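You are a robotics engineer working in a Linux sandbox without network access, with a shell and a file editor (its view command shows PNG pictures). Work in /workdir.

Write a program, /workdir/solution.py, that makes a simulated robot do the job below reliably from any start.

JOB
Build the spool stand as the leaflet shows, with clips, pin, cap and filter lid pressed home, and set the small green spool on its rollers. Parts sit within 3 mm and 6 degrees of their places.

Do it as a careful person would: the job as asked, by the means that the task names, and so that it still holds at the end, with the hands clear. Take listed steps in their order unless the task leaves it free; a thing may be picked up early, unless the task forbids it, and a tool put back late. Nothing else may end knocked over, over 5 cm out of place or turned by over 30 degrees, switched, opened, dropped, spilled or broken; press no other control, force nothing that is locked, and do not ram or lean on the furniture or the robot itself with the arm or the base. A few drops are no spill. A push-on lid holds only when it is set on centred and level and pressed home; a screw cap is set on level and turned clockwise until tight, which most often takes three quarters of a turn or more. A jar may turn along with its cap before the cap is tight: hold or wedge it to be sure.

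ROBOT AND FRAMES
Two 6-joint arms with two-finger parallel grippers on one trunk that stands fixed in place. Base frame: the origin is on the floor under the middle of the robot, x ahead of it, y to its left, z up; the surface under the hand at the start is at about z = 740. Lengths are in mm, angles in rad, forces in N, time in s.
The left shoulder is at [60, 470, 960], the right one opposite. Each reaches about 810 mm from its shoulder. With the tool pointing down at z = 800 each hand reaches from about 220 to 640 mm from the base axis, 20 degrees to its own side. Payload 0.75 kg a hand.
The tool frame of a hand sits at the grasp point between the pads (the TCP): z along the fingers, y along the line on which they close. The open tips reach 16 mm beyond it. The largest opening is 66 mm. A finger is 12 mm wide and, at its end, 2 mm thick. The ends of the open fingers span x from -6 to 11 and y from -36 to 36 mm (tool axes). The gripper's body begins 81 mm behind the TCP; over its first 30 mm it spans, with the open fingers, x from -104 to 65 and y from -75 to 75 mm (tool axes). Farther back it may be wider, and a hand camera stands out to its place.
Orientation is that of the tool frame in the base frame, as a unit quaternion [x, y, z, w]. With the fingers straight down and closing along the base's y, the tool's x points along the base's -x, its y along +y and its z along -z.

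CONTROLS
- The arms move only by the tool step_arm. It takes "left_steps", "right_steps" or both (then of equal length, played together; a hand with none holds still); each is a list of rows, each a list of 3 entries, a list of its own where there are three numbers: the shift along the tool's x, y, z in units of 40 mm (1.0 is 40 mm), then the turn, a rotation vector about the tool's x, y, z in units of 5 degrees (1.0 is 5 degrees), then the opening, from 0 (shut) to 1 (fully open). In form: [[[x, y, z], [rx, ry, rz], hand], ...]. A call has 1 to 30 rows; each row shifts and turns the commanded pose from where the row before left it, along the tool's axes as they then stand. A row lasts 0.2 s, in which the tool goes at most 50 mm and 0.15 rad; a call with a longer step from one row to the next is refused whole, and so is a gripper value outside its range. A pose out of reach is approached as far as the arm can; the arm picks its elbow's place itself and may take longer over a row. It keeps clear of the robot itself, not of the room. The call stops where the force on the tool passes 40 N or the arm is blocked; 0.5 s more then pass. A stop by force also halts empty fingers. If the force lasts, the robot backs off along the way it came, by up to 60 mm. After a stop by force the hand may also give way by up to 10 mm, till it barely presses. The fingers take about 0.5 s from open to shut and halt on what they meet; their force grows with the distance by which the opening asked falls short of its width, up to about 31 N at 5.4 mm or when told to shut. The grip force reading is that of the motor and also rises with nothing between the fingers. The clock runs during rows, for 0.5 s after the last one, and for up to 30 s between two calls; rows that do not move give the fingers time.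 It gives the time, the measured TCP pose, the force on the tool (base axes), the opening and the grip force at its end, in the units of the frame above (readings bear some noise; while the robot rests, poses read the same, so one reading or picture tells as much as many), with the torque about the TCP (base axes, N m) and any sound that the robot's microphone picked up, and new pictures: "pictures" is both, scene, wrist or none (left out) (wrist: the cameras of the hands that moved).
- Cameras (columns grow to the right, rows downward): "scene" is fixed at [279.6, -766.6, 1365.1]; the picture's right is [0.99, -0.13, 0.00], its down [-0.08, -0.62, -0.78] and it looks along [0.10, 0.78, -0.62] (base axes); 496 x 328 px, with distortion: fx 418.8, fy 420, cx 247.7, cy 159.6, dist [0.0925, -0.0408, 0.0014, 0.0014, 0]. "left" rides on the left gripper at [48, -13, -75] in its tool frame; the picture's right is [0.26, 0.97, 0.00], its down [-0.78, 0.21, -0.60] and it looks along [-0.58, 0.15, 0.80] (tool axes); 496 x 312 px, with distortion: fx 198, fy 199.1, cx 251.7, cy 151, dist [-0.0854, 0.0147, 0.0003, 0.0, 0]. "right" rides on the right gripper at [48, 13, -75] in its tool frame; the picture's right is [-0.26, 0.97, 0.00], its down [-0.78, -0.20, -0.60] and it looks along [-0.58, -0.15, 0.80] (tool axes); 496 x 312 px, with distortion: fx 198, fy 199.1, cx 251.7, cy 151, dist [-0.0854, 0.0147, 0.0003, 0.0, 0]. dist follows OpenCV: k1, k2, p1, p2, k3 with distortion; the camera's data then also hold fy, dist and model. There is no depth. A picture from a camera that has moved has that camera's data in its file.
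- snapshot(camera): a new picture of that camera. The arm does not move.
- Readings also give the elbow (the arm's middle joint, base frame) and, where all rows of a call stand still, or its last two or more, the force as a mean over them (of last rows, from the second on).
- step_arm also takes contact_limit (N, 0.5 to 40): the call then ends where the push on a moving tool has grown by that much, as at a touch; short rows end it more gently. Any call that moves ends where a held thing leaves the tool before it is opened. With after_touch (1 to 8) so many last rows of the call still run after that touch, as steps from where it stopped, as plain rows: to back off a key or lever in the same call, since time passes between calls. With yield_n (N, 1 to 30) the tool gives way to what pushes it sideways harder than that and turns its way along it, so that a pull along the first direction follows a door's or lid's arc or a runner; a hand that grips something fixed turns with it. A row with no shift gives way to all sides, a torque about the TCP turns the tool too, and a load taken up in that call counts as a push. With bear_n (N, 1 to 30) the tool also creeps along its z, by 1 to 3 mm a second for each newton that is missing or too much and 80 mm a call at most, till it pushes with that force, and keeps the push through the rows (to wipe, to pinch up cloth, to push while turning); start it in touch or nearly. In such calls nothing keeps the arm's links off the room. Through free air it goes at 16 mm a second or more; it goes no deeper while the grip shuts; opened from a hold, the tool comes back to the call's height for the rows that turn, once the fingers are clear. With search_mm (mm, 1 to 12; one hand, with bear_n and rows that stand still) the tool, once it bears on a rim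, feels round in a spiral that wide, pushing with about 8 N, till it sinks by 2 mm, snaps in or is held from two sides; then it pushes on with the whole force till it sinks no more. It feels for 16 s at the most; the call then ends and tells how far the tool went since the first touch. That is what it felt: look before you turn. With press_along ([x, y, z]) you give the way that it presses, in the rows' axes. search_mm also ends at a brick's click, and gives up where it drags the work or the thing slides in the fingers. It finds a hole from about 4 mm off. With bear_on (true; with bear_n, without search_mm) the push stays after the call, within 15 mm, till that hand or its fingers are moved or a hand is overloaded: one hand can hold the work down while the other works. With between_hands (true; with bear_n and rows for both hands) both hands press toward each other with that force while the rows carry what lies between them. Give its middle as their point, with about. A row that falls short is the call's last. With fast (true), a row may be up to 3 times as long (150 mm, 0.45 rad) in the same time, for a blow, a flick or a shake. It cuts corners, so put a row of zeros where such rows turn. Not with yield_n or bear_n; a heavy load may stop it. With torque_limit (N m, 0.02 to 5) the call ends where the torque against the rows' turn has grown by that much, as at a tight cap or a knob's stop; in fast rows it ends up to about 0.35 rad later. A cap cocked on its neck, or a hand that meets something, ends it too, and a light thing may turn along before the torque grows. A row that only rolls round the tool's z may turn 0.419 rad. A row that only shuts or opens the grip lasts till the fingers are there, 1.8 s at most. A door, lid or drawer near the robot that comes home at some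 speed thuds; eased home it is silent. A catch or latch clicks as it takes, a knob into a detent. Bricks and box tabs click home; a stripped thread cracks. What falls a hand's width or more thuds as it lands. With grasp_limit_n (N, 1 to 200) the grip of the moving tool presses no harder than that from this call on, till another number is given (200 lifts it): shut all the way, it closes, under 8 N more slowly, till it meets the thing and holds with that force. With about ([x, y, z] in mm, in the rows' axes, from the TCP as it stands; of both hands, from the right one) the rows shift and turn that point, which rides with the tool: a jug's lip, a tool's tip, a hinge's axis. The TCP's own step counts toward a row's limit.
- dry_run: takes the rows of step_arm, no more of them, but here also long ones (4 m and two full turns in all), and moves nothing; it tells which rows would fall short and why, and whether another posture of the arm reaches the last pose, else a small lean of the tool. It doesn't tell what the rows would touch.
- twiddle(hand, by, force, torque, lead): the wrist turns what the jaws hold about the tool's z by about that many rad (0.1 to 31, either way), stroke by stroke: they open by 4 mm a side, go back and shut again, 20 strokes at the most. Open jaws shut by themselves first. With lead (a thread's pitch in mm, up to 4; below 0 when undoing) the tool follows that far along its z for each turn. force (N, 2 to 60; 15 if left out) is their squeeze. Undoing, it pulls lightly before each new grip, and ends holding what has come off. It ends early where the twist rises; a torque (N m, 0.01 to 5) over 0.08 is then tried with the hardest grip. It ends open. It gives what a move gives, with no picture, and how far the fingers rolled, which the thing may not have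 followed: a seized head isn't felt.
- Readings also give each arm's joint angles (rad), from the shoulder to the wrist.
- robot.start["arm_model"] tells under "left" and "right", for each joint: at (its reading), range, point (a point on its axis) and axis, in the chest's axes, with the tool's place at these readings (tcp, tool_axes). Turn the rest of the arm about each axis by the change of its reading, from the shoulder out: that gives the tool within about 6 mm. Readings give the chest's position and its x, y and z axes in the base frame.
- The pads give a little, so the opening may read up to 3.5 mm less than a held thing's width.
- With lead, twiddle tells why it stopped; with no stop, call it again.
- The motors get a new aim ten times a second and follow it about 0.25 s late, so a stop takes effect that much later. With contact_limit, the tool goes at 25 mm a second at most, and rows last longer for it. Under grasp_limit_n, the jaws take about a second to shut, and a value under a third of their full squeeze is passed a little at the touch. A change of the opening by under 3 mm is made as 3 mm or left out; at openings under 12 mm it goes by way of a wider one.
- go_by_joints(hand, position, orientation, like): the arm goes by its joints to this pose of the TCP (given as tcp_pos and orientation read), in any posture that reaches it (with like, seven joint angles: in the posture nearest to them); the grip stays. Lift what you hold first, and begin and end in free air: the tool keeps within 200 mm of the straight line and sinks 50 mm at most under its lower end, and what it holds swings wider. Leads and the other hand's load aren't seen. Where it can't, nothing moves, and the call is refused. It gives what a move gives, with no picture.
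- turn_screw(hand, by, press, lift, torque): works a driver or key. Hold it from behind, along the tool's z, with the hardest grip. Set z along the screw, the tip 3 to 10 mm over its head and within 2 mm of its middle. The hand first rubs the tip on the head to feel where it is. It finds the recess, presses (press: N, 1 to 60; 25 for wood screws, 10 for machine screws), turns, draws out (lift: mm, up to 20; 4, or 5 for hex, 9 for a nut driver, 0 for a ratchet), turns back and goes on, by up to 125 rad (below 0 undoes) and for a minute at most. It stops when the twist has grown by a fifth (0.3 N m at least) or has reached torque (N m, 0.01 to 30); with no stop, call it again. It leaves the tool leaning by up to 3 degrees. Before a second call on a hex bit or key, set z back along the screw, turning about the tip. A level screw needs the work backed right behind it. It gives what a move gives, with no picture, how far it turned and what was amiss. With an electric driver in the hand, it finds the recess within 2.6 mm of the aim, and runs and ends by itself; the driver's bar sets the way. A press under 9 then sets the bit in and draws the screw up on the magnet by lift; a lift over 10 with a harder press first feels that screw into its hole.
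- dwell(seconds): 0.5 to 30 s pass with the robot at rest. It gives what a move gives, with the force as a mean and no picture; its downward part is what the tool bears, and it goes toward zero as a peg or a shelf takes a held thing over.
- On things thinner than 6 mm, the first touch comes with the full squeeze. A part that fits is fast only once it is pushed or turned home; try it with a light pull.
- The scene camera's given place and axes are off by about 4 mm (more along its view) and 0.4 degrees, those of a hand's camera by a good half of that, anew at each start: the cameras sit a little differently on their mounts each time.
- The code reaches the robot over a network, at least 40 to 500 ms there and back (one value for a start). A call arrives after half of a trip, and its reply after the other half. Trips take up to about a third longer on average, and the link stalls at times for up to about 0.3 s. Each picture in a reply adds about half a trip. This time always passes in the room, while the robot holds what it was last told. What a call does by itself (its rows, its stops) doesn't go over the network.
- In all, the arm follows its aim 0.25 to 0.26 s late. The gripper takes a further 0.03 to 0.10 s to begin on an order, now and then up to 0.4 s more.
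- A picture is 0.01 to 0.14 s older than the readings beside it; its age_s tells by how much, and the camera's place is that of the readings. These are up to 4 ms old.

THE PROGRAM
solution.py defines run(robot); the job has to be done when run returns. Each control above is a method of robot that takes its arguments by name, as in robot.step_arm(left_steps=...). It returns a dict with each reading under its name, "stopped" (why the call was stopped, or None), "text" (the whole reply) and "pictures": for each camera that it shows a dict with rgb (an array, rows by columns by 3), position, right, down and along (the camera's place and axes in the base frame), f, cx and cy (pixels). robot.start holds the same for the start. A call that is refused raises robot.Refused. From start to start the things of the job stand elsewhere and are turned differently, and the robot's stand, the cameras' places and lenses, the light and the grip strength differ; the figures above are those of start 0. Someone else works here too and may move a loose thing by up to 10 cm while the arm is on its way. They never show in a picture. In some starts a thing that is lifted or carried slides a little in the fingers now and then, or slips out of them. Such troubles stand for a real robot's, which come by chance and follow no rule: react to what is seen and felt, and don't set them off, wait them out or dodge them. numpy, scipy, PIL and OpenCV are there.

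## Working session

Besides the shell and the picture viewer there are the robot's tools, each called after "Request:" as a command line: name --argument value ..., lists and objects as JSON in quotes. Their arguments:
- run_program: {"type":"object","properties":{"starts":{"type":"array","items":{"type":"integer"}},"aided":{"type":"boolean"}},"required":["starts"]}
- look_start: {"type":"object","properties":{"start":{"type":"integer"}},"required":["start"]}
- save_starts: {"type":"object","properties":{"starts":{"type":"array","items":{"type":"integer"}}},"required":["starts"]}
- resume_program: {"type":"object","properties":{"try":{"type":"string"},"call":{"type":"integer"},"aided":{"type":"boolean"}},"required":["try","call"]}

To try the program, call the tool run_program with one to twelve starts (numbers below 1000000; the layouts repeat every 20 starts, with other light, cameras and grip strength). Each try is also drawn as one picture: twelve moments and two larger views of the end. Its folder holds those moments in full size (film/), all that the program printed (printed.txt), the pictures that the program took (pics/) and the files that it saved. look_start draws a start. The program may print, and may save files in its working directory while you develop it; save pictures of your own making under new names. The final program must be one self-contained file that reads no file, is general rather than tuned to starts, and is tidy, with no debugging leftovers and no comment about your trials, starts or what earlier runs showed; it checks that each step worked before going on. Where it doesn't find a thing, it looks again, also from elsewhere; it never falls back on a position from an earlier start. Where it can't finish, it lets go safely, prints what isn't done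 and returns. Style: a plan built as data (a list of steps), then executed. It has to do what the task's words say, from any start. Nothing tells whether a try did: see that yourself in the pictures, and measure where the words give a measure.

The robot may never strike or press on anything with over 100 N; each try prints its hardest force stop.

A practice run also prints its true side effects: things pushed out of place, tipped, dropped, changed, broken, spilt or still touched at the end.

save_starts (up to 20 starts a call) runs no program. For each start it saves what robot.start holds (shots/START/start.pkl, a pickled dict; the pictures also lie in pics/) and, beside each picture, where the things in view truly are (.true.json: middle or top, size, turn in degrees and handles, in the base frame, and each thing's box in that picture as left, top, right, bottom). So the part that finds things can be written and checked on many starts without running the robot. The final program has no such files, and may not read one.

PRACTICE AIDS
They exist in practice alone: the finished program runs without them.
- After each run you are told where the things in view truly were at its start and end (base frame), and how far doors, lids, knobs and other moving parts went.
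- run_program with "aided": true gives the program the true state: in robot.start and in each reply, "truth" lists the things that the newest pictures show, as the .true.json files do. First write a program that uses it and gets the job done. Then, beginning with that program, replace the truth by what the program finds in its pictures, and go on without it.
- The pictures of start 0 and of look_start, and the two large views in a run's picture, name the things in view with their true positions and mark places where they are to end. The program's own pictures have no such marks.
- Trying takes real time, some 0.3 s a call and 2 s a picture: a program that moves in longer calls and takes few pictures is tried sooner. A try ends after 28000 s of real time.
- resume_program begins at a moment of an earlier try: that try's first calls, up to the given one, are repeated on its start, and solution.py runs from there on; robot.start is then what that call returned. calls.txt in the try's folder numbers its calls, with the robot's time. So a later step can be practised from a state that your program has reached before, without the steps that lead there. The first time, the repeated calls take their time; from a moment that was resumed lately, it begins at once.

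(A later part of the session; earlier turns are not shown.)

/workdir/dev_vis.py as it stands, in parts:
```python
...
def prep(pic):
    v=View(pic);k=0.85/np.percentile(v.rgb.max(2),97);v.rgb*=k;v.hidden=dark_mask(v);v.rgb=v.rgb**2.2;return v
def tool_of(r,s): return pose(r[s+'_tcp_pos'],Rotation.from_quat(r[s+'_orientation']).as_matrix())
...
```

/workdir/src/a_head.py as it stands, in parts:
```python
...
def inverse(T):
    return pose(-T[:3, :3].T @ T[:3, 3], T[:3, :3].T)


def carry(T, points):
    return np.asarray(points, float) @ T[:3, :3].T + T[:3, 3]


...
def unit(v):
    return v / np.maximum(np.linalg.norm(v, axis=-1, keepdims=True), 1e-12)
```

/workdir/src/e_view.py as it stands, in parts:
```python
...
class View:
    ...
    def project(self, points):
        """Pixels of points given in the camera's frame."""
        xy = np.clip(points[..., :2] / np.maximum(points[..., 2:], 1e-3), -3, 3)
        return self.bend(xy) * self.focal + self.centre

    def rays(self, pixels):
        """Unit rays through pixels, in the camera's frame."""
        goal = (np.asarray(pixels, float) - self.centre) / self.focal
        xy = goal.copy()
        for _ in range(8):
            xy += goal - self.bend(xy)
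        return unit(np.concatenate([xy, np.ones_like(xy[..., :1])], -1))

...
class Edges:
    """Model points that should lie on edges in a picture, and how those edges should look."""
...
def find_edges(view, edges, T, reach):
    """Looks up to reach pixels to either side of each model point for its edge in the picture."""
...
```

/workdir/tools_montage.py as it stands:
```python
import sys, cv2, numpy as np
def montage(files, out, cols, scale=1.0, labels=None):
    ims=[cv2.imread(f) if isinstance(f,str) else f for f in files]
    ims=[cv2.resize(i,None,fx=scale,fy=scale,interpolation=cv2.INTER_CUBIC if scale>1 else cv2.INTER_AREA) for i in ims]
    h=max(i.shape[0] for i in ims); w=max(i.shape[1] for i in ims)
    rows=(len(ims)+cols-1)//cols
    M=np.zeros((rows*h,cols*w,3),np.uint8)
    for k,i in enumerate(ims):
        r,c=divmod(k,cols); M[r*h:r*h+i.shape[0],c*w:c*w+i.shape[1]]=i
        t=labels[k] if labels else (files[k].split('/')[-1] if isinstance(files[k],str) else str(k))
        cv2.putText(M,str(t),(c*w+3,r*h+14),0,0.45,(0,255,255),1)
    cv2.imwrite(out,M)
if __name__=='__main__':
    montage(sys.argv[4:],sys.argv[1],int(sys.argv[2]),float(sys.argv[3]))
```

```bash
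cd /workdir; cat > tmp/fing.py <<'E'
exec(open('dev_vis.py').read())
def line_fit(v,p0,p1,sign,reach):
    for re in (reach,2,1.5):
        t=unit(p1-p0);n=t[::-1]*(1,-1)*sign;N=max(5,int(np.linalg.norm(p1-p0)))
        px=p0+np.linspace(0,1,N)[:,None]*(p1-p0)
        e=Edges(v.rays(px)*100,np.tile(n,(N,1)),np.tile(unit(np.ones(3)),(N,1)),np.ones(N,bool));find_edges(v,e,np.eye(4),re)
        r=((e.found-px)*n).sum(1);s=np.linspace(0,1,N);w=e.strength+1e-6
        c=np.array([0,np.median(r)])
        for k in range(6): c=np.polyfit(s,r,1,w=w/(1+((r-np.polyval(c,s))/0.5)**2))
        p0,p1=p0+n*c[1],p1+n*(c[0]+c[1])
    return np.cross(*v.rays(np.array([p0,p1])))
OUT=[]
for st in (114,212,317):
 for side in ('left','right'):
  Lg=[l for l in pickle.load(open(f'runs/008_start{st}/log.pkl','rb')) if l['tag']=='fing' and l['side']==side]
  mnt={(114,'left'):[-0.7,1.55,0.25],(114,'right'):[2.26,1.13,-0.77],(212,'left'):[3.23,1.73,-2.85],(212,'right'):[0,2.9,1.6],(317,'left'):[-0.85,-1.7,0.54],(317,'right'):[0.84,0.35,2.6]}[st,side]
  for sg in (-1,1):
    R={'A':[],'B':[]}
    for i in (5,0,1,2,3):
        r=Lg[i]['r'];v=prep(r['pictures'][side]);v.hidden[:]=False;M=inverse(tool_of(r,side))@v.reported;M[:3,3]+=mnt;o=r[side+'_opening']
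        P=np.array([[11.2,-0.3,11.3],[3.4,-0.6,9.8],[-18.6,5.5,-58],[22,17,-35]]);P[:,1]=(P[:,1]+o/2)*sg
        A,B,C,D=P;pr=lambda p:v.project(carry(inverse(M),p))
        l1=line_fit(v,pr(B+0.06*(C-B)),pr(B+0.3*(C-B)),sg,6);l2=line_fit(v,pr(A+0.25*(B-A)),pr(A+0.75*(B-A)),sg,5);l3=line_fit(v,pr(A+0.1*(D-A)),pr(A+0.5*(D-A)),-sg,6)
        for k,d in (('A',np.cross(l2,l3)),('B',np.cross(l1,l2))):
            d=unit(d*np.sign(d[2]));R[k].append((M[:3,3]-Y*sg*o/2,M[:3,:3]@d))
    for k,rs in R.items():
        A=sum(np.eye(3)-np.outer(d,d) for o,d in rs);b=sum((np.eye(3)-np.outer(d,d))@o for o,d in rs);P=np.linalg.solve(A,b)
        if k=='A': print(st,side,sg,k,P,np.round([np.linalg.norm(np.cross(P-o,d)) for o,d in rs],1),'at z=16:',np.array([(o+d*(16-o[2])/d[2])[:2] for o,d in rs]).T.round(1).tolist())
E
python3 tmp/fing.py
```

```text
114 left -1 A [16.73  2.38 -1.06] [1.  4.7 3.1 3.6 3.3] at z=16: [[11.0, 13.1, 6.0, 4.7, 13.1], [-1.7, 5.0, -0.2, 3.0, 1.7]]
114 left 1 A [ 35.68 -16.89 -42.02] [8.7 2.7 6.5 7.9 7.3] at z=16: [[11.6, 13.5, -2.8, 35.9, 12.7], [3.2, 2.2, 9.4, -16.4, -1.6]]
114 right -1 A [ 9.57 -0.5  17.37] [0.1 0.1 0.  0.2 0.2] at z=16: [[10.0, 10.2, 10.2, 10.1, 10.2], [0.2, -0.0, -0.1, -0.0, -0.4]]
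114 right 1 A [12.88  0.18 10.99] [2.1 1.8 0.5 0.2 1.3] at z=16: [[12.6, 10.1, 11.3, 10.7, 9.4], [-0.3, 2.6, -0.0, 0.0, -0.6]]
212 left -1 A [20.6   1.38 -4.18] [1.7 3.  0.6 3.8 4.8] at z=16: [[9.8, 13.2, 12.0, 7.2, 18.4], [-4.1, 2.4, -0.1, 1.1, 2.0]]
212 left 1 A [14.02 -2.45 11.49] [0.4 0.4 0.8 0.7 0.4] at z=16: [[11.7, 12.2, 12.0, 12.2, 12.6], [-0.4, -0.5, -2.1, -0.9, -2.0]]
212 right -1 A [9.87 1.04 7.81] [1.1 1.5 0.7 0.9 0.7] at z=16: [[6.8, 5.3, 5.4, 6.7, 6.9], [-2.3, -4.4, -2.3, -0.2, -1.2]]
212 right 1 A [10.02 -0.56 11.89] [1.2 0.8 0.9 0.4 1.9] at z=16: [[7.3, 7.7, 7.8, 8.0, 10.4], [-0.7, 0.4, 0.2, -1.3, -1.2]]
317 left -1 A [ 41.81   2.98 -65.86] [16.6  5.1  1.9  8.9 11.8] at z=16: [[24.2, 10.9, 13.5, -27.4, -19.7], [20.2, 1.1, 3.9, -0.4, -0.4]]
317 left 1 A [ 33.51 -19.95 -43.03] [5.1 2.3 1.9 8.5 3.5] at z=16: [[8.2, 9.4, 11.4, 8.1, 12.0], [12.2, 3.1, 1.1, 7.1, -33.7]]
317 right -1 A [14.99  1.86  8.7 ] [0.8 1.1 0.3 0.5 0.4] at z=16: [[11.4, 11.9, 11.9, 12.3, 12.3], [-2.9, 0.1, -0.1, -0.2, 0.3]]
317 right 1 A [15.61 -1.61 -0.9 ] [3.5 1.  3.3 5.7 2.1] at z=16: [[11.6, 8.9, 12.2, -0.2, 5.9], [-0.0, -0.3, -1.0, -2.5, -2.1]]
```

```bash
cd /workdir && ls -la . src tmp runs && wc -l src/* dev_*.py && cat src/a_head.py src/b_colour.py src/c_solid.py
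```

```text
.:
total 64
drwxr-xr-x  8 agent agent 4096 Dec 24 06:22 .
drwxr-xr-x 22 root  root  4096 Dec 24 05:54 ..
-rw-r--r--  1 agent agent 2297 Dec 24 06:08 dev_base.py
-rw-r--r--  1 agent agent 1268 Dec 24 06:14 dev_kin.py
-rw-r--r--  1 agent agent 1144 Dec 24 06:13 dev_plot.py
-rw-r--r--  1 agent agent 6251 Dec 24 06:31 dev_vis.py
drwxr-xr-x  2 agent agent 4096 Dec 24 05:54 pics
drwxr-xr-x 12 agent agent 4096 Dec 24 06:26 runs
drwxr-xr-x 22 agent agent 4096 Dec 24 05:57 shots
-rw-r--r--  1 agent agent 5225 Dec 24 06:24 solution.py
drwxr-xr-x  2 agent agent 4096 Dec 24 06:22 src
drwxr-xr-x  3 agent agent 4096 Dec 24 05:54 start0
drwxr-xr-x  2 agent agent 4096 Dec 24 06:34 tmp
-rw-r--r--  1 agent agent  806 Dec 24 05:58 tools_montage.py

runs:
total 48
drwxr-xr-x 12 agent agent 4096 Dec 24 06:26 .
drwxr-xr-x  8 agent agent 4096 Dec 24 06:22 ..
drwxr-xr-x  3 agent agent 4096 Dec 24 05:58 002_start1
drwxr-xr-x  4 agent agent 4096 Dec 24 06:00 003_start0
drwxr-xr-x  4 agent agent 4096 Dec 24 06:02 004_start19
drwxr-xr-x  4 agent agent 4096 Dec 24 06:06 005_start19
drwxr-xr-x  4 agent agent 4096 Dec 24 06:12 006_start0
drwxr-xr-x  4 agent agent 4096 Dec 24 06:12 006_start1
drwxr-xr-x  4 agent agent 4096 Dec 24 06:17 007_start14
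drwxr-xr-x  4 agent agent 4096 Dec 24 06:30 008_start114
drwxr-xr-x  4 agent agent 4096 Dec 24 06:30 008_start212
drwxr-xr-x  4 agent agent 4096 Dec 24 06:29 008_start317

src:
total 36
drwxr-xr-x 2 agent agent 4096 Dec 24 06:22 .
drwxr-xr-x 8 agent agent 4096 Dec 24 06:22 ..
-rw-r--r-- 1 agent agent 1676 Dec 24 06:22 a_head.py
-rw-r--r-- 1 agent agent  522 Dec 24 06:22 b_colour.py
-rw-r--r-- 1 agent agent 5363 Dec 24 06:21 c_solid.py
-rw-r--r-- 1 agent agent 2195 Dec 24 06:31 d_shapes.py
-rw-r--r-- 1 agent agent 6911 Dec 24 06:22 e_view.py

tmp:
total 9668
drwxr-xr-x 2 agent agent    4096 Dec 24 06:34 .
drwxr-xr-x 8 agent agent    4096 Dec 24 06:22 ..
-rw-r--r-- 1 agent agent 2721931 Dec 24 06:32 a.png
-rw-r--r-- 1 agent agent 1863488 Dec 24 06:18 b.png
-rw-r--r-- 1 agent agent  156768 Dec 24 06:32 cal.pkl
-rw-r--r-- 1 agent agent    1101 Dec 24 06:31 cal1.py
-rw-r--r-- 1 agent agent    1809 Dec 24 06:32 cal2.py
-rw-r--r-- 1 agent agent    2026 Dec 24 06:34 fing.py
-rw-r--r-- 1 agent agent 5123922 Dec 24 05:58 scenes.png
-rw-r--r-- 1 agent agent    1922 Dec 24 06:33 t.py
-rw-r--r-- 1 agent agent     678 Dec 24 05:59 tri.py
   71 src/a_head.py
   12 src/b_colour.py
  125 src/c_solid.py
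   42 src/d_shapes.py
  134 src/e_view.py
   49 dev_base.py
   25 dev_kin.py
   19 dev_plot.py
  109 dev_vis.py
  586 total
"""Builds the spool stand with two arms, guided by the hand cameras.

Lengths are in mm, angles in rad unless a name says degrees; poses are 4x4 matrices.
"""
from dataclasses import dataclass, field

import cv2
import numpy as np
from scipy.spatial.transform import Rotation

# ---------------------------------------------------------------- poses

DEG = np.pi / 180
X, Y, Z = np.eye(3)


def pose(position=(0, 0, 0), turn=(0, 0, 0)):
    """A pose from a position and a rotation vector or matrix."""
    turn = np.asarray(turn, float)
    T = np.eye(4)
    T[:3, :3] = turn if turn.ndim == 2 else cv2.Rodrigues(turn)[0]
    T[:3, 3] = position
    return T


def shift(x=0.0, y=0.0, z=0.0):
    return pose((x, y, z))


def spin(axis, angle):
    return pose(turn=np.asarray(axis, float) * angle)


def inverse(T):
    return pose(-T[:3, :3].T @ T[:3, 3], T[:3, :3].T)


def carry(T, points):
    return np.asarray(points, float) @ T[:3, :3].T + T[:3, 3]


def rotvec(T):
    return Rotation.from_matrix(T[:3, :3]).as_rotvec()


def gap(A, B):
    """Shift and turn, in the outer axes, that take pose A to pose B."""
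    return np.r_[B[:3, 3] - A[:3, 3], rotvec(B[:3, :3] @ A[:3, :3].T)]


def nudge(T, step):
    """Pose T shifted and turned about its own origin, in the outer axes."""
    return pose(T[:3, 3] + step[:3], pose(turn=step[3:])[:3, :3] @ T[:3, :3])


def heading(T):
    return np.arctan2(T[1, 0], T[0, 0])


def flat(x, y, z, yaw=0.0):
    return pose((x, y, z), Z * yaw)


def wrap(angle, period=2 * np.pi):
    return (angle + period / 2) % period - period / 2


def unit(v):
    return v / np.maximum(np.linalg.norm(v, axis=-1, keepdims=True), 1e-12)


# ---------------------------------------------------------------- colours

COLOURS = {
    "wood": (0.80, 0.66, 0.44), "white": (1.0, 1.0, 1.0), "grey": (0.55, 0.57, 0.61),
    "black": (0.10, 0.10, 0.10), "steel": (0.60, 0.60, 0.61), "orange": (0.95, 0.47, 0.18),
    "purple": (0.50, 0.28, 0.72), "blue": (0.20, 0.42, 0.85), "teal": (0.24, 0.67, 0.72),
    "yellow": (0.96, 0.86, 0.26), "red": (0.88, 0.22, 0.22), "green": (0.26, 0.70, 0.30),
}
COLOUR_NAMES = list(COLOURS)
PALETTE = np.array(list(COLOURS.values()))


# ---------------------------------------------------------------- solids


@dataclass
class Solid:
    """A box or a cylinder (along its own z), possibly cut out of its shape."""
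    round: bool
    at: np.ndarray
    half: np.ndarray
    colour: str = None
    cut: bool = False
    edges: str = "all"

    def span(self, origin, rays):
        """Where rays enter and leave, and the normals there (shape axes)."""
        R = self.at[:3, :3]
        o, d = (origin - self.at[:3, 3]) @ R, rays @ R
        d = np.where(np.abs(d) < 1e-9, 1e-9, d)
        near, far = (-np.sign(d) * self.half - o) / d, (np.sign(d) * self.half - o) / d
        if self.round:
            a, b = d[:, 0] ** 2 + d[:, 1] ** 2, d[:, :2] @ o[:2]
            root = b * b - a * (o[:2] @ o[:2] - self.half[0] ** 2)
            root = np.where(root > 0, np.sqrt(np.abs(root)), -1e6)
            near[:, :2], far[:, :2] = ((-b - root) / a)[:, None], ((-b + root) / a)[:, None]
        ends = []
        for t, axis, sign in ((near.max(1), near.argmax(1), -1), (far.min(1), far.argmin(1), 1)):
            normal = np.eye(3)[axis] * np.sign(d) * sign
            if self.round:
                normal = np.where(axis[:, None] < 2, unit((o + d * t[:, None]) * (1, 1, 0)), normal)
            ends += [t, normal @ R.T]
        return ends

    def outline(self, eye, spacing):
        """Points and tangents (shape axes) on the edges and, seen from eye, on the limbs."""
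        points, tangents = [], []

        def along(length):
            n = max(2, int(length / spacing))
            return (np.arange(n) + 0.5) / n * 2 - 1

        levels = (1,) if self.edges == "top" else (1, -1)
        if self.round:
            a = along(2 * np.pi * self.half[0]) * np.pi
            for level in levels:
                points.append(np.c_[np.cos(a), np.sin(a), np.full(len(a), level)])
                tangents.append(np.c_[-np.sin(a), np.cos(a), 0 * a])
            o = carry(inverse(self.at), eye)
            ratio = self.half[0] / max(np.hypot(o[0], o[1]), 1e-6)
            if ratio < 1 and self.edges == "all" and not self.cut:
                s = along(2 * self.half[2])
                for a in np.arctan2(o[1], o[0]) + np.array([1, -1]) * np.arccos(ratio):
                    points.append(np.c_[np.full(len(s), np.cos(a)), np.full(len(s), np.sin(a)), s])
                    tangents.append(np.tile(Z, (len(s), 1)))
        else:
            for axis in range(3 if self.edges == "all" else 2):
                s = along(2 * self.half[axis])
                for u in (1, -1):
                    for v in levels:
                        points.append(np.insert(np.tile([u, v], (len(s), 1)).astype(float), axis, s, 1))
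                        tangents.append(np.tile(np.eye(3)[axis], (len(s), 1)))
        return carry(self.at, np.vstack(points) * self.half), np.vstack(tangents) @ self.at[:3, :3].T


def box(x, y, z, **more):
    """A box from its extents along the three axes."""
    extent = np.array([x, y, z], float)
    return Solid(False, pose(extent.mean(1)), np.diff(extent)[:, 0] / 2, **more)


def post(diameter, z, x=0.0, y=0.0, **more):
    """An upright cylinder."""
    return Solid(True, shift(x, y, np.mean(z)), np.array([diameter, diameter, z[1] - z[0]]) / 2, **more)


def shaft(diameter, y, **more):
    """A cylinder along y."""
    at = shift(y=np.mean(y)) @ spin(X, -np.pi / 2)
    return Solid(True, at, np.array([diameter, diameter, y[1] - y[0]]) / 2, **more)


def both(half):
    return -half, half


@dataclass
class Shape:
    colour: str
    solids: list

    def __post_init__(self):
        self.radius = max(np.linalg.norm(s.at[:3, 3]) + np.linalg.norm(s.half) for s in self.solids)
        for solid in self.solids:
            solid.colour = solid.colour or self.colour

    def hit(self, origin, rays):
        """Distance, normal and colour index where each ray first meets the shape."""
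        depth, normal, colour = np.full(len(rays), np.inf), np.zeros_like(rays), np.zeros(len(rays), int)
        cuts = [s.span(origin, rays) for s in self.solids if s.cut]
        for solid in self.solids:
            if solid.cut:
                continue
            t, n, leave, _ = solid.span(origin, rays)
            for start, _, end, wall in cuts:
                within = (start <= t + 1e-3) & (t < end)
                t, n = np.where(within, end, t), np.where(within[:, None], -wall, n)
            first = (t < leave - 1e-3) & (t > 0) & (t < depth)
            depth[first], normal[first], colour[first] = t[first], n[first], COLOUR_NAMES.index(solid.colour)
        return depth, normal, colour


def cast(placed, rays):
    """First hit of camera rays on (shape, pose in the camera's frame) pairs."""
    depth, normal = np.full(len(rays), np.inf), np.zeros_like(rays)
    owner, colour = np.full(len(rays), -1), np.full(len(rays), COLOUR_NAMES.index("wood"))
    for index, (shape, T) in enumerate(placed):
        centre = T[:3, 3]
        close = np.flatnonzero(centre @ centre - (rays @ centre) ** 2 < shape.radius ** 2)
        if len(close):
            t, n, c = shape.hit(inverse(T)[:3, 3], rays[close] @ T[:3, :3])
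            first = t < depth[close]
            at = close[first]
            depth[at], normal[at], owner[at], colour[at] = t[first], n[first] @ T[:3, :3].T, index, c[first]
    return depth, normal, owner, colour
```

```bash
cd /workdir && cat src/d_shapes.py src/e_view.py dev_kin.py dev_base.py
```

```text
# ---------------------------------------------------------------- the parts

TABLE_Z, FLOOR_Z, DECK_Z = 740.0, 744.0, 760.0
CRADLE_X, SLOT_Y, POT_X, PIN_X = -47.5, 34.0, 51.5, 100.5
NOTCH_X = 38.0


def rounded_plate(x, y, z, corner, **more):
    posts = [post(2 * corner, z, u * (x - corner), v * (y - corner), **more) for u in (1, -1) for v in (1, -1)]
    return [box(both(x), both(y - corner), z, **more), box(both(x - corner), both(y), z, **more)] + posts


def make_shapes():
    """Each shape has its origin in the middle of its foot; the base has it on its top face."""
    top = dict(edges="top")
    hole = dict(cut=True, edges="top")
    return {
        "base": Shape("white", rounded_plate(122.5, 50, (-20, 0), 10.5, **top) + [
            box((CRADLE_X - 50, CRADLE_X + 50), (y - 4, y + 4), (-14, 0), **hole) for y in both(SLOT_Y)] + [
            post(30.9, (-14, 0), POT_X, **hole), post(8.2, (-14, 0), PIN_X, **hole)]),
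        "cheek": Shape("orange", [box(both(49.5), both(3.8), (0, 52))] + [
            box((x - 4.5, x + 4.5), both(3.8), (33, 52), cut=True) for x in both(NOTCH_X)]),
        "roller": Shape("purple", [shaft(22, both(25.5)), shaft(28, (25.5, 28.5)), shaft(28, (-28.5, -25.5)),
                                   shaft(8, both(40), colour="steel", edges="none")]),
        "clip": Shape("blue", [box(both(8.8), both(7), (10, 24)), box(both(4.2), both(4), (0, 10))]),
        "pot": Shape("teal", [post(30, (0, 34)), post(24, (3, 34), **hole)]),
        "wad": Shape("yellow", [post(22, (0, 30))]),
        "lid": Shape("teal", [post(36, (0, 16))]),
        "pin": Shape("steel", [post(8, (0, 40))]),
        "pulley": Shape("red", [post(32, (0, 3.6)), post(26, (3.6, 10.4)), post(32, (10.4, 14)),
                                post(9, (0, 14), **hole)]),
        "cap": Shape("yellow", [post(16, (0, 15))]),
        "spool": Shape("black", [shaft(140, (19.5, 22.5)), shaft(140, (-22.5, -19.5)),
                                 shaft(128, both(19.5), colour="green")]),
        "tray": Shape("grey", rounded_plate(125, 125, (0, 12), 12, **top) + [
            box(both(121), both(121), (4, 12), cut=True, edges="none")]),
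    }


SHAPES = make_shapes()


# ---------------------------------------------------------------- pictures


class View:
    """One picture with its lens and the camera pose that the robot reports for it."""

    def __init__(self, picture):
        self.rgb = np.ascontiguousarray(picture["rgb"][..., :3], np.float32) / 255
        self.size = np.array(self.rgb.shape[1::-1])
        self.focal = np.array([picture["f"], picture.get("fy", picture["f"])], float)
        self.centre = np.array([picture["cx"], picture["cy"]], float)
        self.dist = np.array(picture.get("dist", np.zeros(5)), float)
        axes = np.c_[picture["right"], picture["down"], picture["along"]]
        self.reported = pose(picture["position"], Rotation.from_matrix(axes).as_matrix())
        self.hidden = np.zeros(self.rgb.shape[:2], bool)

    def bend(self, xy):
        k1, k2, p1, p2, k3 = self.dist
        x, y = xy[..., 0], xy[..., 1]
        r = x * x + y * y
        radial = 1 + r * (k1 + r * (k2 + r * k3))
        return np.stack([x * radial + 2 * p1 * x * y + p2 * (r + 2 * x * x),
                         y * radial + 2 * p2 * x * y + p1 * (r + 2 * y * y)], -1)

    def project(self, points):
        """Pixels of points given in the camera's frame."""
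        xy = np.clip(points[..., :2] / np.maximum(points[..., 2:], 1e-3), -3, 3)
        return self.bend(xy) * self.focal + self.centre

    def rays(self, pixels):
        """Unit rays through pixels, in the camera's frame."""
        goal = (np.asarray(pixels, float) - self.centre) / self.focal
        xy = goal.copy()
        for _ in range(8):
            xy += goal - self.bend(xy)
        return unit(np.concatenate([xy, np.ones_like(xy[..., :1])], -1))

    def shows(self, pixels, margin=2):
        """Which pixels lie in the picture and are not covered by the fingers."""
        inside = ((pixels >= margin) & (pixels <= self.size - 1 - margin)).all(-1)
        at = np.rint(np.where(inside[..., None], pixels, 0)).astype(int)
        return inside & ~self.hidden[at[..., 1], at[..., 0]]

    def sample(self, pixels):
        grid = np.asarray(pixels, np.float32).reshape(len(pixels), -1, 2)
        found = cv2.remap(self.rgb, grid, None, cv2.INTER_CUBIC, borderMode=cv2.BORDER_REPLICATE)
        return found.reshape(pixels.shape[:-1] + (3,))


@dataclass
class Edges:
    """Model points that should lie on edges in a picture, and how those edges should look."""
    points: np.ndarray
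    normals: np.ndarray
    filters: np.ndarray
    signed: np.ndarray
    found: np.ndarray = None
    strength: np.ndarray = None
    tags: np.ndarray = None


def visible_edges(view, placed, index, spacing=3.0):
    """The edges of placed[index] that the camera sees, given everything else that is placed."""
    shape, T = placed[index]
    step = max(0.7, spacing * np.linalg.norm(T[:3, 3]) / view.focal[0])
    outlines = [(k, s.outline(inverse(T)[:3, 3], step)) for k, s in enumerate(shape.solids) if s.edges != "none"]
    points, tangents = (np.vstack([o[k] for _, o in outlines]) for k in (0, 1))
    tags = np.concatenate([np.full(len(o[0]), k) for k, o in outlines])
    seen = carry(T, points)
    pixels = view.project(seen)
    way = view.project(seen + 0.1 * tangents @ T[:3, :3].T) - pixels
    normals = unit(way[:, ::-1] * (1, -1))
    keep = (seen[:, 2] > 10) & (np.linalg.norm(way, axis=1) * seen[:, 2] > 0.03 * view.focal[0])
    keep &= view.shows(pixels + 2 * normals) & view.shows(pixels - 2 * normals)
    points, seen, pixels, normals, tags = points[keep], seen[keep], pixels[keep], normals[keep], tags[keep]
    count, reach = len(points), np.linalg.norm(seen, axis=1)
    offsets = np.array([-0.1, 0.1, -1.6, 1.6])
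    probes = pixels + offsets[:, None, None] * normals
    depth, facing, owner, colour = cast(placed, view.rays(probes.reshape(-1, 2)))
    depth, owner, colour = (a.reshape(4, count) for a in (depth, owner, colour))
    facing = facing.reshape(4, count, 3)
    own = (owner[:2] == index) & (np.abs(depth[:2] - reach) < 1.0 + 0.012 * reach)
    keep = own.any(0) & (depth[:2].min(0) > reach - 1.0 - 0.012 * reach)
    keep &= (colour[0] == colour[2]) & (colour[1] == colour[3])
    before, after = PALETTE[colour[0]], PALETTE[colour[1]]
    contrast = unit(after) - unit(before)
    tinted = np.linalg.norm(contrast, axis=1) > 0.12
    brighter = after.sum(1) - before.sum(1)
    crease = (facing[0] * facing[1]).sum(1) < 0.6
    keep &= (colour[0] != colour[1]) | crease | ~own.all(0)
    keep &= tinted | (((facing[0] * facing[2]).sum(1) > 0.5) | (owner[0] != index)) & (
        ((facing[1] * facing[3]).sum(1) > 0.5) | (owner[1] != index))
    filters = np.where(tinted[:, None], unit(contrast), unit(before + after))
    signed = tinted | (np.abs(brighter) > 1.0)
    filters[~tinted & signed] *= np.sign(brighter[~tinted & signed, None])
    if shape.colour == "white":
        on_top = own & (facing[:2] @ T[:3, 2] > 0.9)
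        keep &= on_top.any(0)
        plain = ~tinted & on_top.any(0)
        filters[plain] = unit(np.ones(3)) * np.where(on_top[1, plain], 1, -1)[:, None]
        signed |= plain
    return Edges(points[keep], normals[keep], filters[keep], signed[keep], tags=tags[keep])


def find_edges(view, edges, T, reach):
    """Looks up to reach pixels to either side of each model point for its edge in the picture."""
    pixels = view.project(carry(T, edges.points))
    if not len(pixels):
        edges.found, edges.strength = pixels, np.zeros(0)
        return
    steps = np.arange(-reach - 1.5, reach + 1.6, 0.5)
    lines = pixels[:, None] + steps[:, None] * edges.normals[:, None]
    aside = edges.normals[:, None, ::-1] * (1, -1)
    profile = sum((view.sample(lines + k * aside) * edges.filters[:, None]).sum(-1) for k in (-1, 0, 1)) / 3
    slope = (profile[:, 4:] - profile[:, :-4]) + (profile[:, 3:-1] - profile[:, 1:-3])
    slope = np.where(edges.signed[:, None], slope, np.abs(slope)) * view.shows(lines[:, 2:-2])
    steps, middle = steps[3:-3], slope[:, 1:-1]
    peaks = (middle >= slope[:, :-2]) & (middle > slope[:, 2:])
    best = (middle * peaks * np.exp(-0.5 * (steps / (0.9 * reach)) ** 2)).argmax(1)
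    rows = np.arange(len(best))
    low, top, high = slope[rows, best], slope[rows, best + 1], slope[rows, best + 2]
    offset = steps[best] + 0.25 * (high - low) / np.maximum(2 * top - low - high, 1e-6)
    edges.strength = np.where(peaks[rows, best], np.clip((top - 0.015) / 0.06, 0, 1), 0)
    edges.found = pixels + np.clip(offset, -reach - 1, reach + 1)[:, None] * edges.normals


def edge_misses(view, edges, T):
    """How far each found edge lies from its model point (pixels), and the slope of that by a nudge of T."""
    seen = carry(T, edges.points)
    pixels = view.project(seen)
    slopes = np.stack([((view.project(seen + 0.01 * a) - pixels) * edges.normals).sum(1) for a in (X, Y, Z)], 1) * 100
    return ((edges.found - pixels) * edges.normals).sum(1), seen, slopes


UPPER,BEND,FORE,HAND=305.93,0.1958,300.0,199.8
LIM=np.array([[-3.054,3.054],[-1.815,1.2217],[0.035,3.107],[-3.054,3.054],[-1.8326,2.199],[-3.054,3.054]])
def _Rz(a): c,s=np.cos(a),np.sin(a);return np.array([[c,-s,0],[s,c,0],[0,0,1.]])
def _Ry(a): c,s=np.cos(a),np.sin(a);return np.array([[c,0,s],[0,1.,0],[-s,0,c]])
def shoulder(side): return np.array([60.,470. if side=='left' else -470.,960.])
def fk(side,q):
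    g=-1 if side=='left' else 1
    A=_Rz(g*q[0]);e=shoulder(side)+A@_Ry(q[1]+BEND)@[0,0,UPPER]
    B=A@_Ry(q[1]+q[2]);w=e+B@[0,0,FORE]
    R=B@_Rz(g*q[3])@_Ry(q[4])@_Rz(g*q[5])
    return w+R@[0,0,HAND],R
def ik(side,p,R):
    g=-1 if side=='left' else 1
    w=np.asarray(p)-R[:,2]*HAND-shoulder(side)
    r=np.hypot(w[0],w[1]);d=np.linalg.norm(w)
    if d>UPPER+FORE-0.5: return None
    az=np.arctan2(w[1],w[0])
    a=np.arccos((UPPER**2+d*d-FORE**2)/(2*UPPER*d));b=np.arccos((FORE**2+d*d-UPPER**2)/(2*FORE*d))
    t=np.arctan2(r,w[2]);q1=t-a-BEND;q2=t+b-q1
    M=(_Rz(az)@_Ry(q1+q2)).T@R
    q4=np.arccos(np.clip(M[2,2],-1,1));q3=np.arctan2(M[1,2],M[0,2]);q5=np.arctan2(M[2,1],-M[2,0])
    return np.array([g*az,q1,q2,g*q3,q4,g*q5])
def ok(side,p,R,m=0.03):
    q=ik(side,p,R)
    return q is not None and (q>LIM[:,0]+m).all() and (q<LIM[:,1]-m).all()
import numpy as np, cv2, pickle
from scipy.spatial.transform import Rotation as Rot
np.set_printoptions(suppress=True,precision=2,linewidth=160)
LOG=[]
def down_R(yaw=0.0):
    return Rot.from_euler('z',yaw,degrees=True).as_matrix()@np.diag([-1.,1.,-1.])
def rot(ax,deg): return Rot.from_euler(ax,deg,degrees=True).as_matrix()
def save(name='log.pkl'):
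    pickle.dump(LOG,open(name,'wb'))
TRUTH={}
def note_truth(r):
    for t in (r.get('truth') or []):
        L=TRUTH.setdefault(t['name'],[])
        for i,u in enumerate(L):
            if np.linalg.norm(np.array(u['centre'])-t['centre'])<20: L[i]=t;break
        else: L.append(t)
class Arm:
    def __init__(s,robot,side):
        s.robot=robot;s.side=side;s.open=1.0;s.r=robot.start
        s.cp,s.cR=s.pose()
    def pose(s):
        return np.array(s.r[s.side+'_tcp_pos'],float),Rot.from_quat(s.r[s.side+'_orientation']).as_matrix()
    def rows(s,p,R,n=None,step=30,rstep=0.12):
        p=np.array(p,float);p0,R0=s.cp,s.cR
        rv=Rot.from_matrix(R0.T@R).as_rotvec()
        n=n or max(1,int(np.ceil(max(np.linalg.norm(p-p0)/step,np.linalg.norm(rv)/rstep))))
        out=[];Rc=R0
        for i in range(n):
            out.append([list(Rc.T@(p-p0)/n/40),list(np.degrees(rv/n)/5),s.open])
            Rc=Rc@Rot.from_rotvec(rv/n).as_matrix()
        s.cp,s.cR=p,R
        return out
    def still(s,n=1): return [[[0,0,0],[0,0,0],s.open]]*n
    def step(s,rows,tag='',**k):
        while len(rows)>30:
            s.step(rows[:30]);rows=rows[30:]
        s.r=s.robot.step_arm(**{s.side+'_steps':rows},**k)
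        LOG.append(dict(side=s.side,cp=s.cp.copy(),cR=s.cR.copy(),r=dict(s.r),tag=tag,k=k,rows=rows))
        note_truth(s.r)
        if 'out of reach' in s.r['text'] or s.r['stopped']: s.cp,s.cR=s.pose()
        return s.r
    def report(s,tag=''):
        p1,R1=s.pose();r=s.r
        print(s.side,tag,np.round(s.cp,1),'err',np.round(p1-s.cp,1),np.round(np.degrees(Rot.from_matrix(R1@s.cR.T).as_rotvec()),2),'F',r[s.side+'_contact_force'],r['stopped'],'t',r['time_s'])
    def go(s,p,R,tag='',n=None,**k):
        r=s.step(s.rows(p,R,n)+s.still(1),tag,**k)
        s.report(tag)
        if 'short' in r['text'] or 'reach' in r['text']: print([l for l in r['text'].split('\n') if 'short' in l or 'reach' in l])
        return r
```

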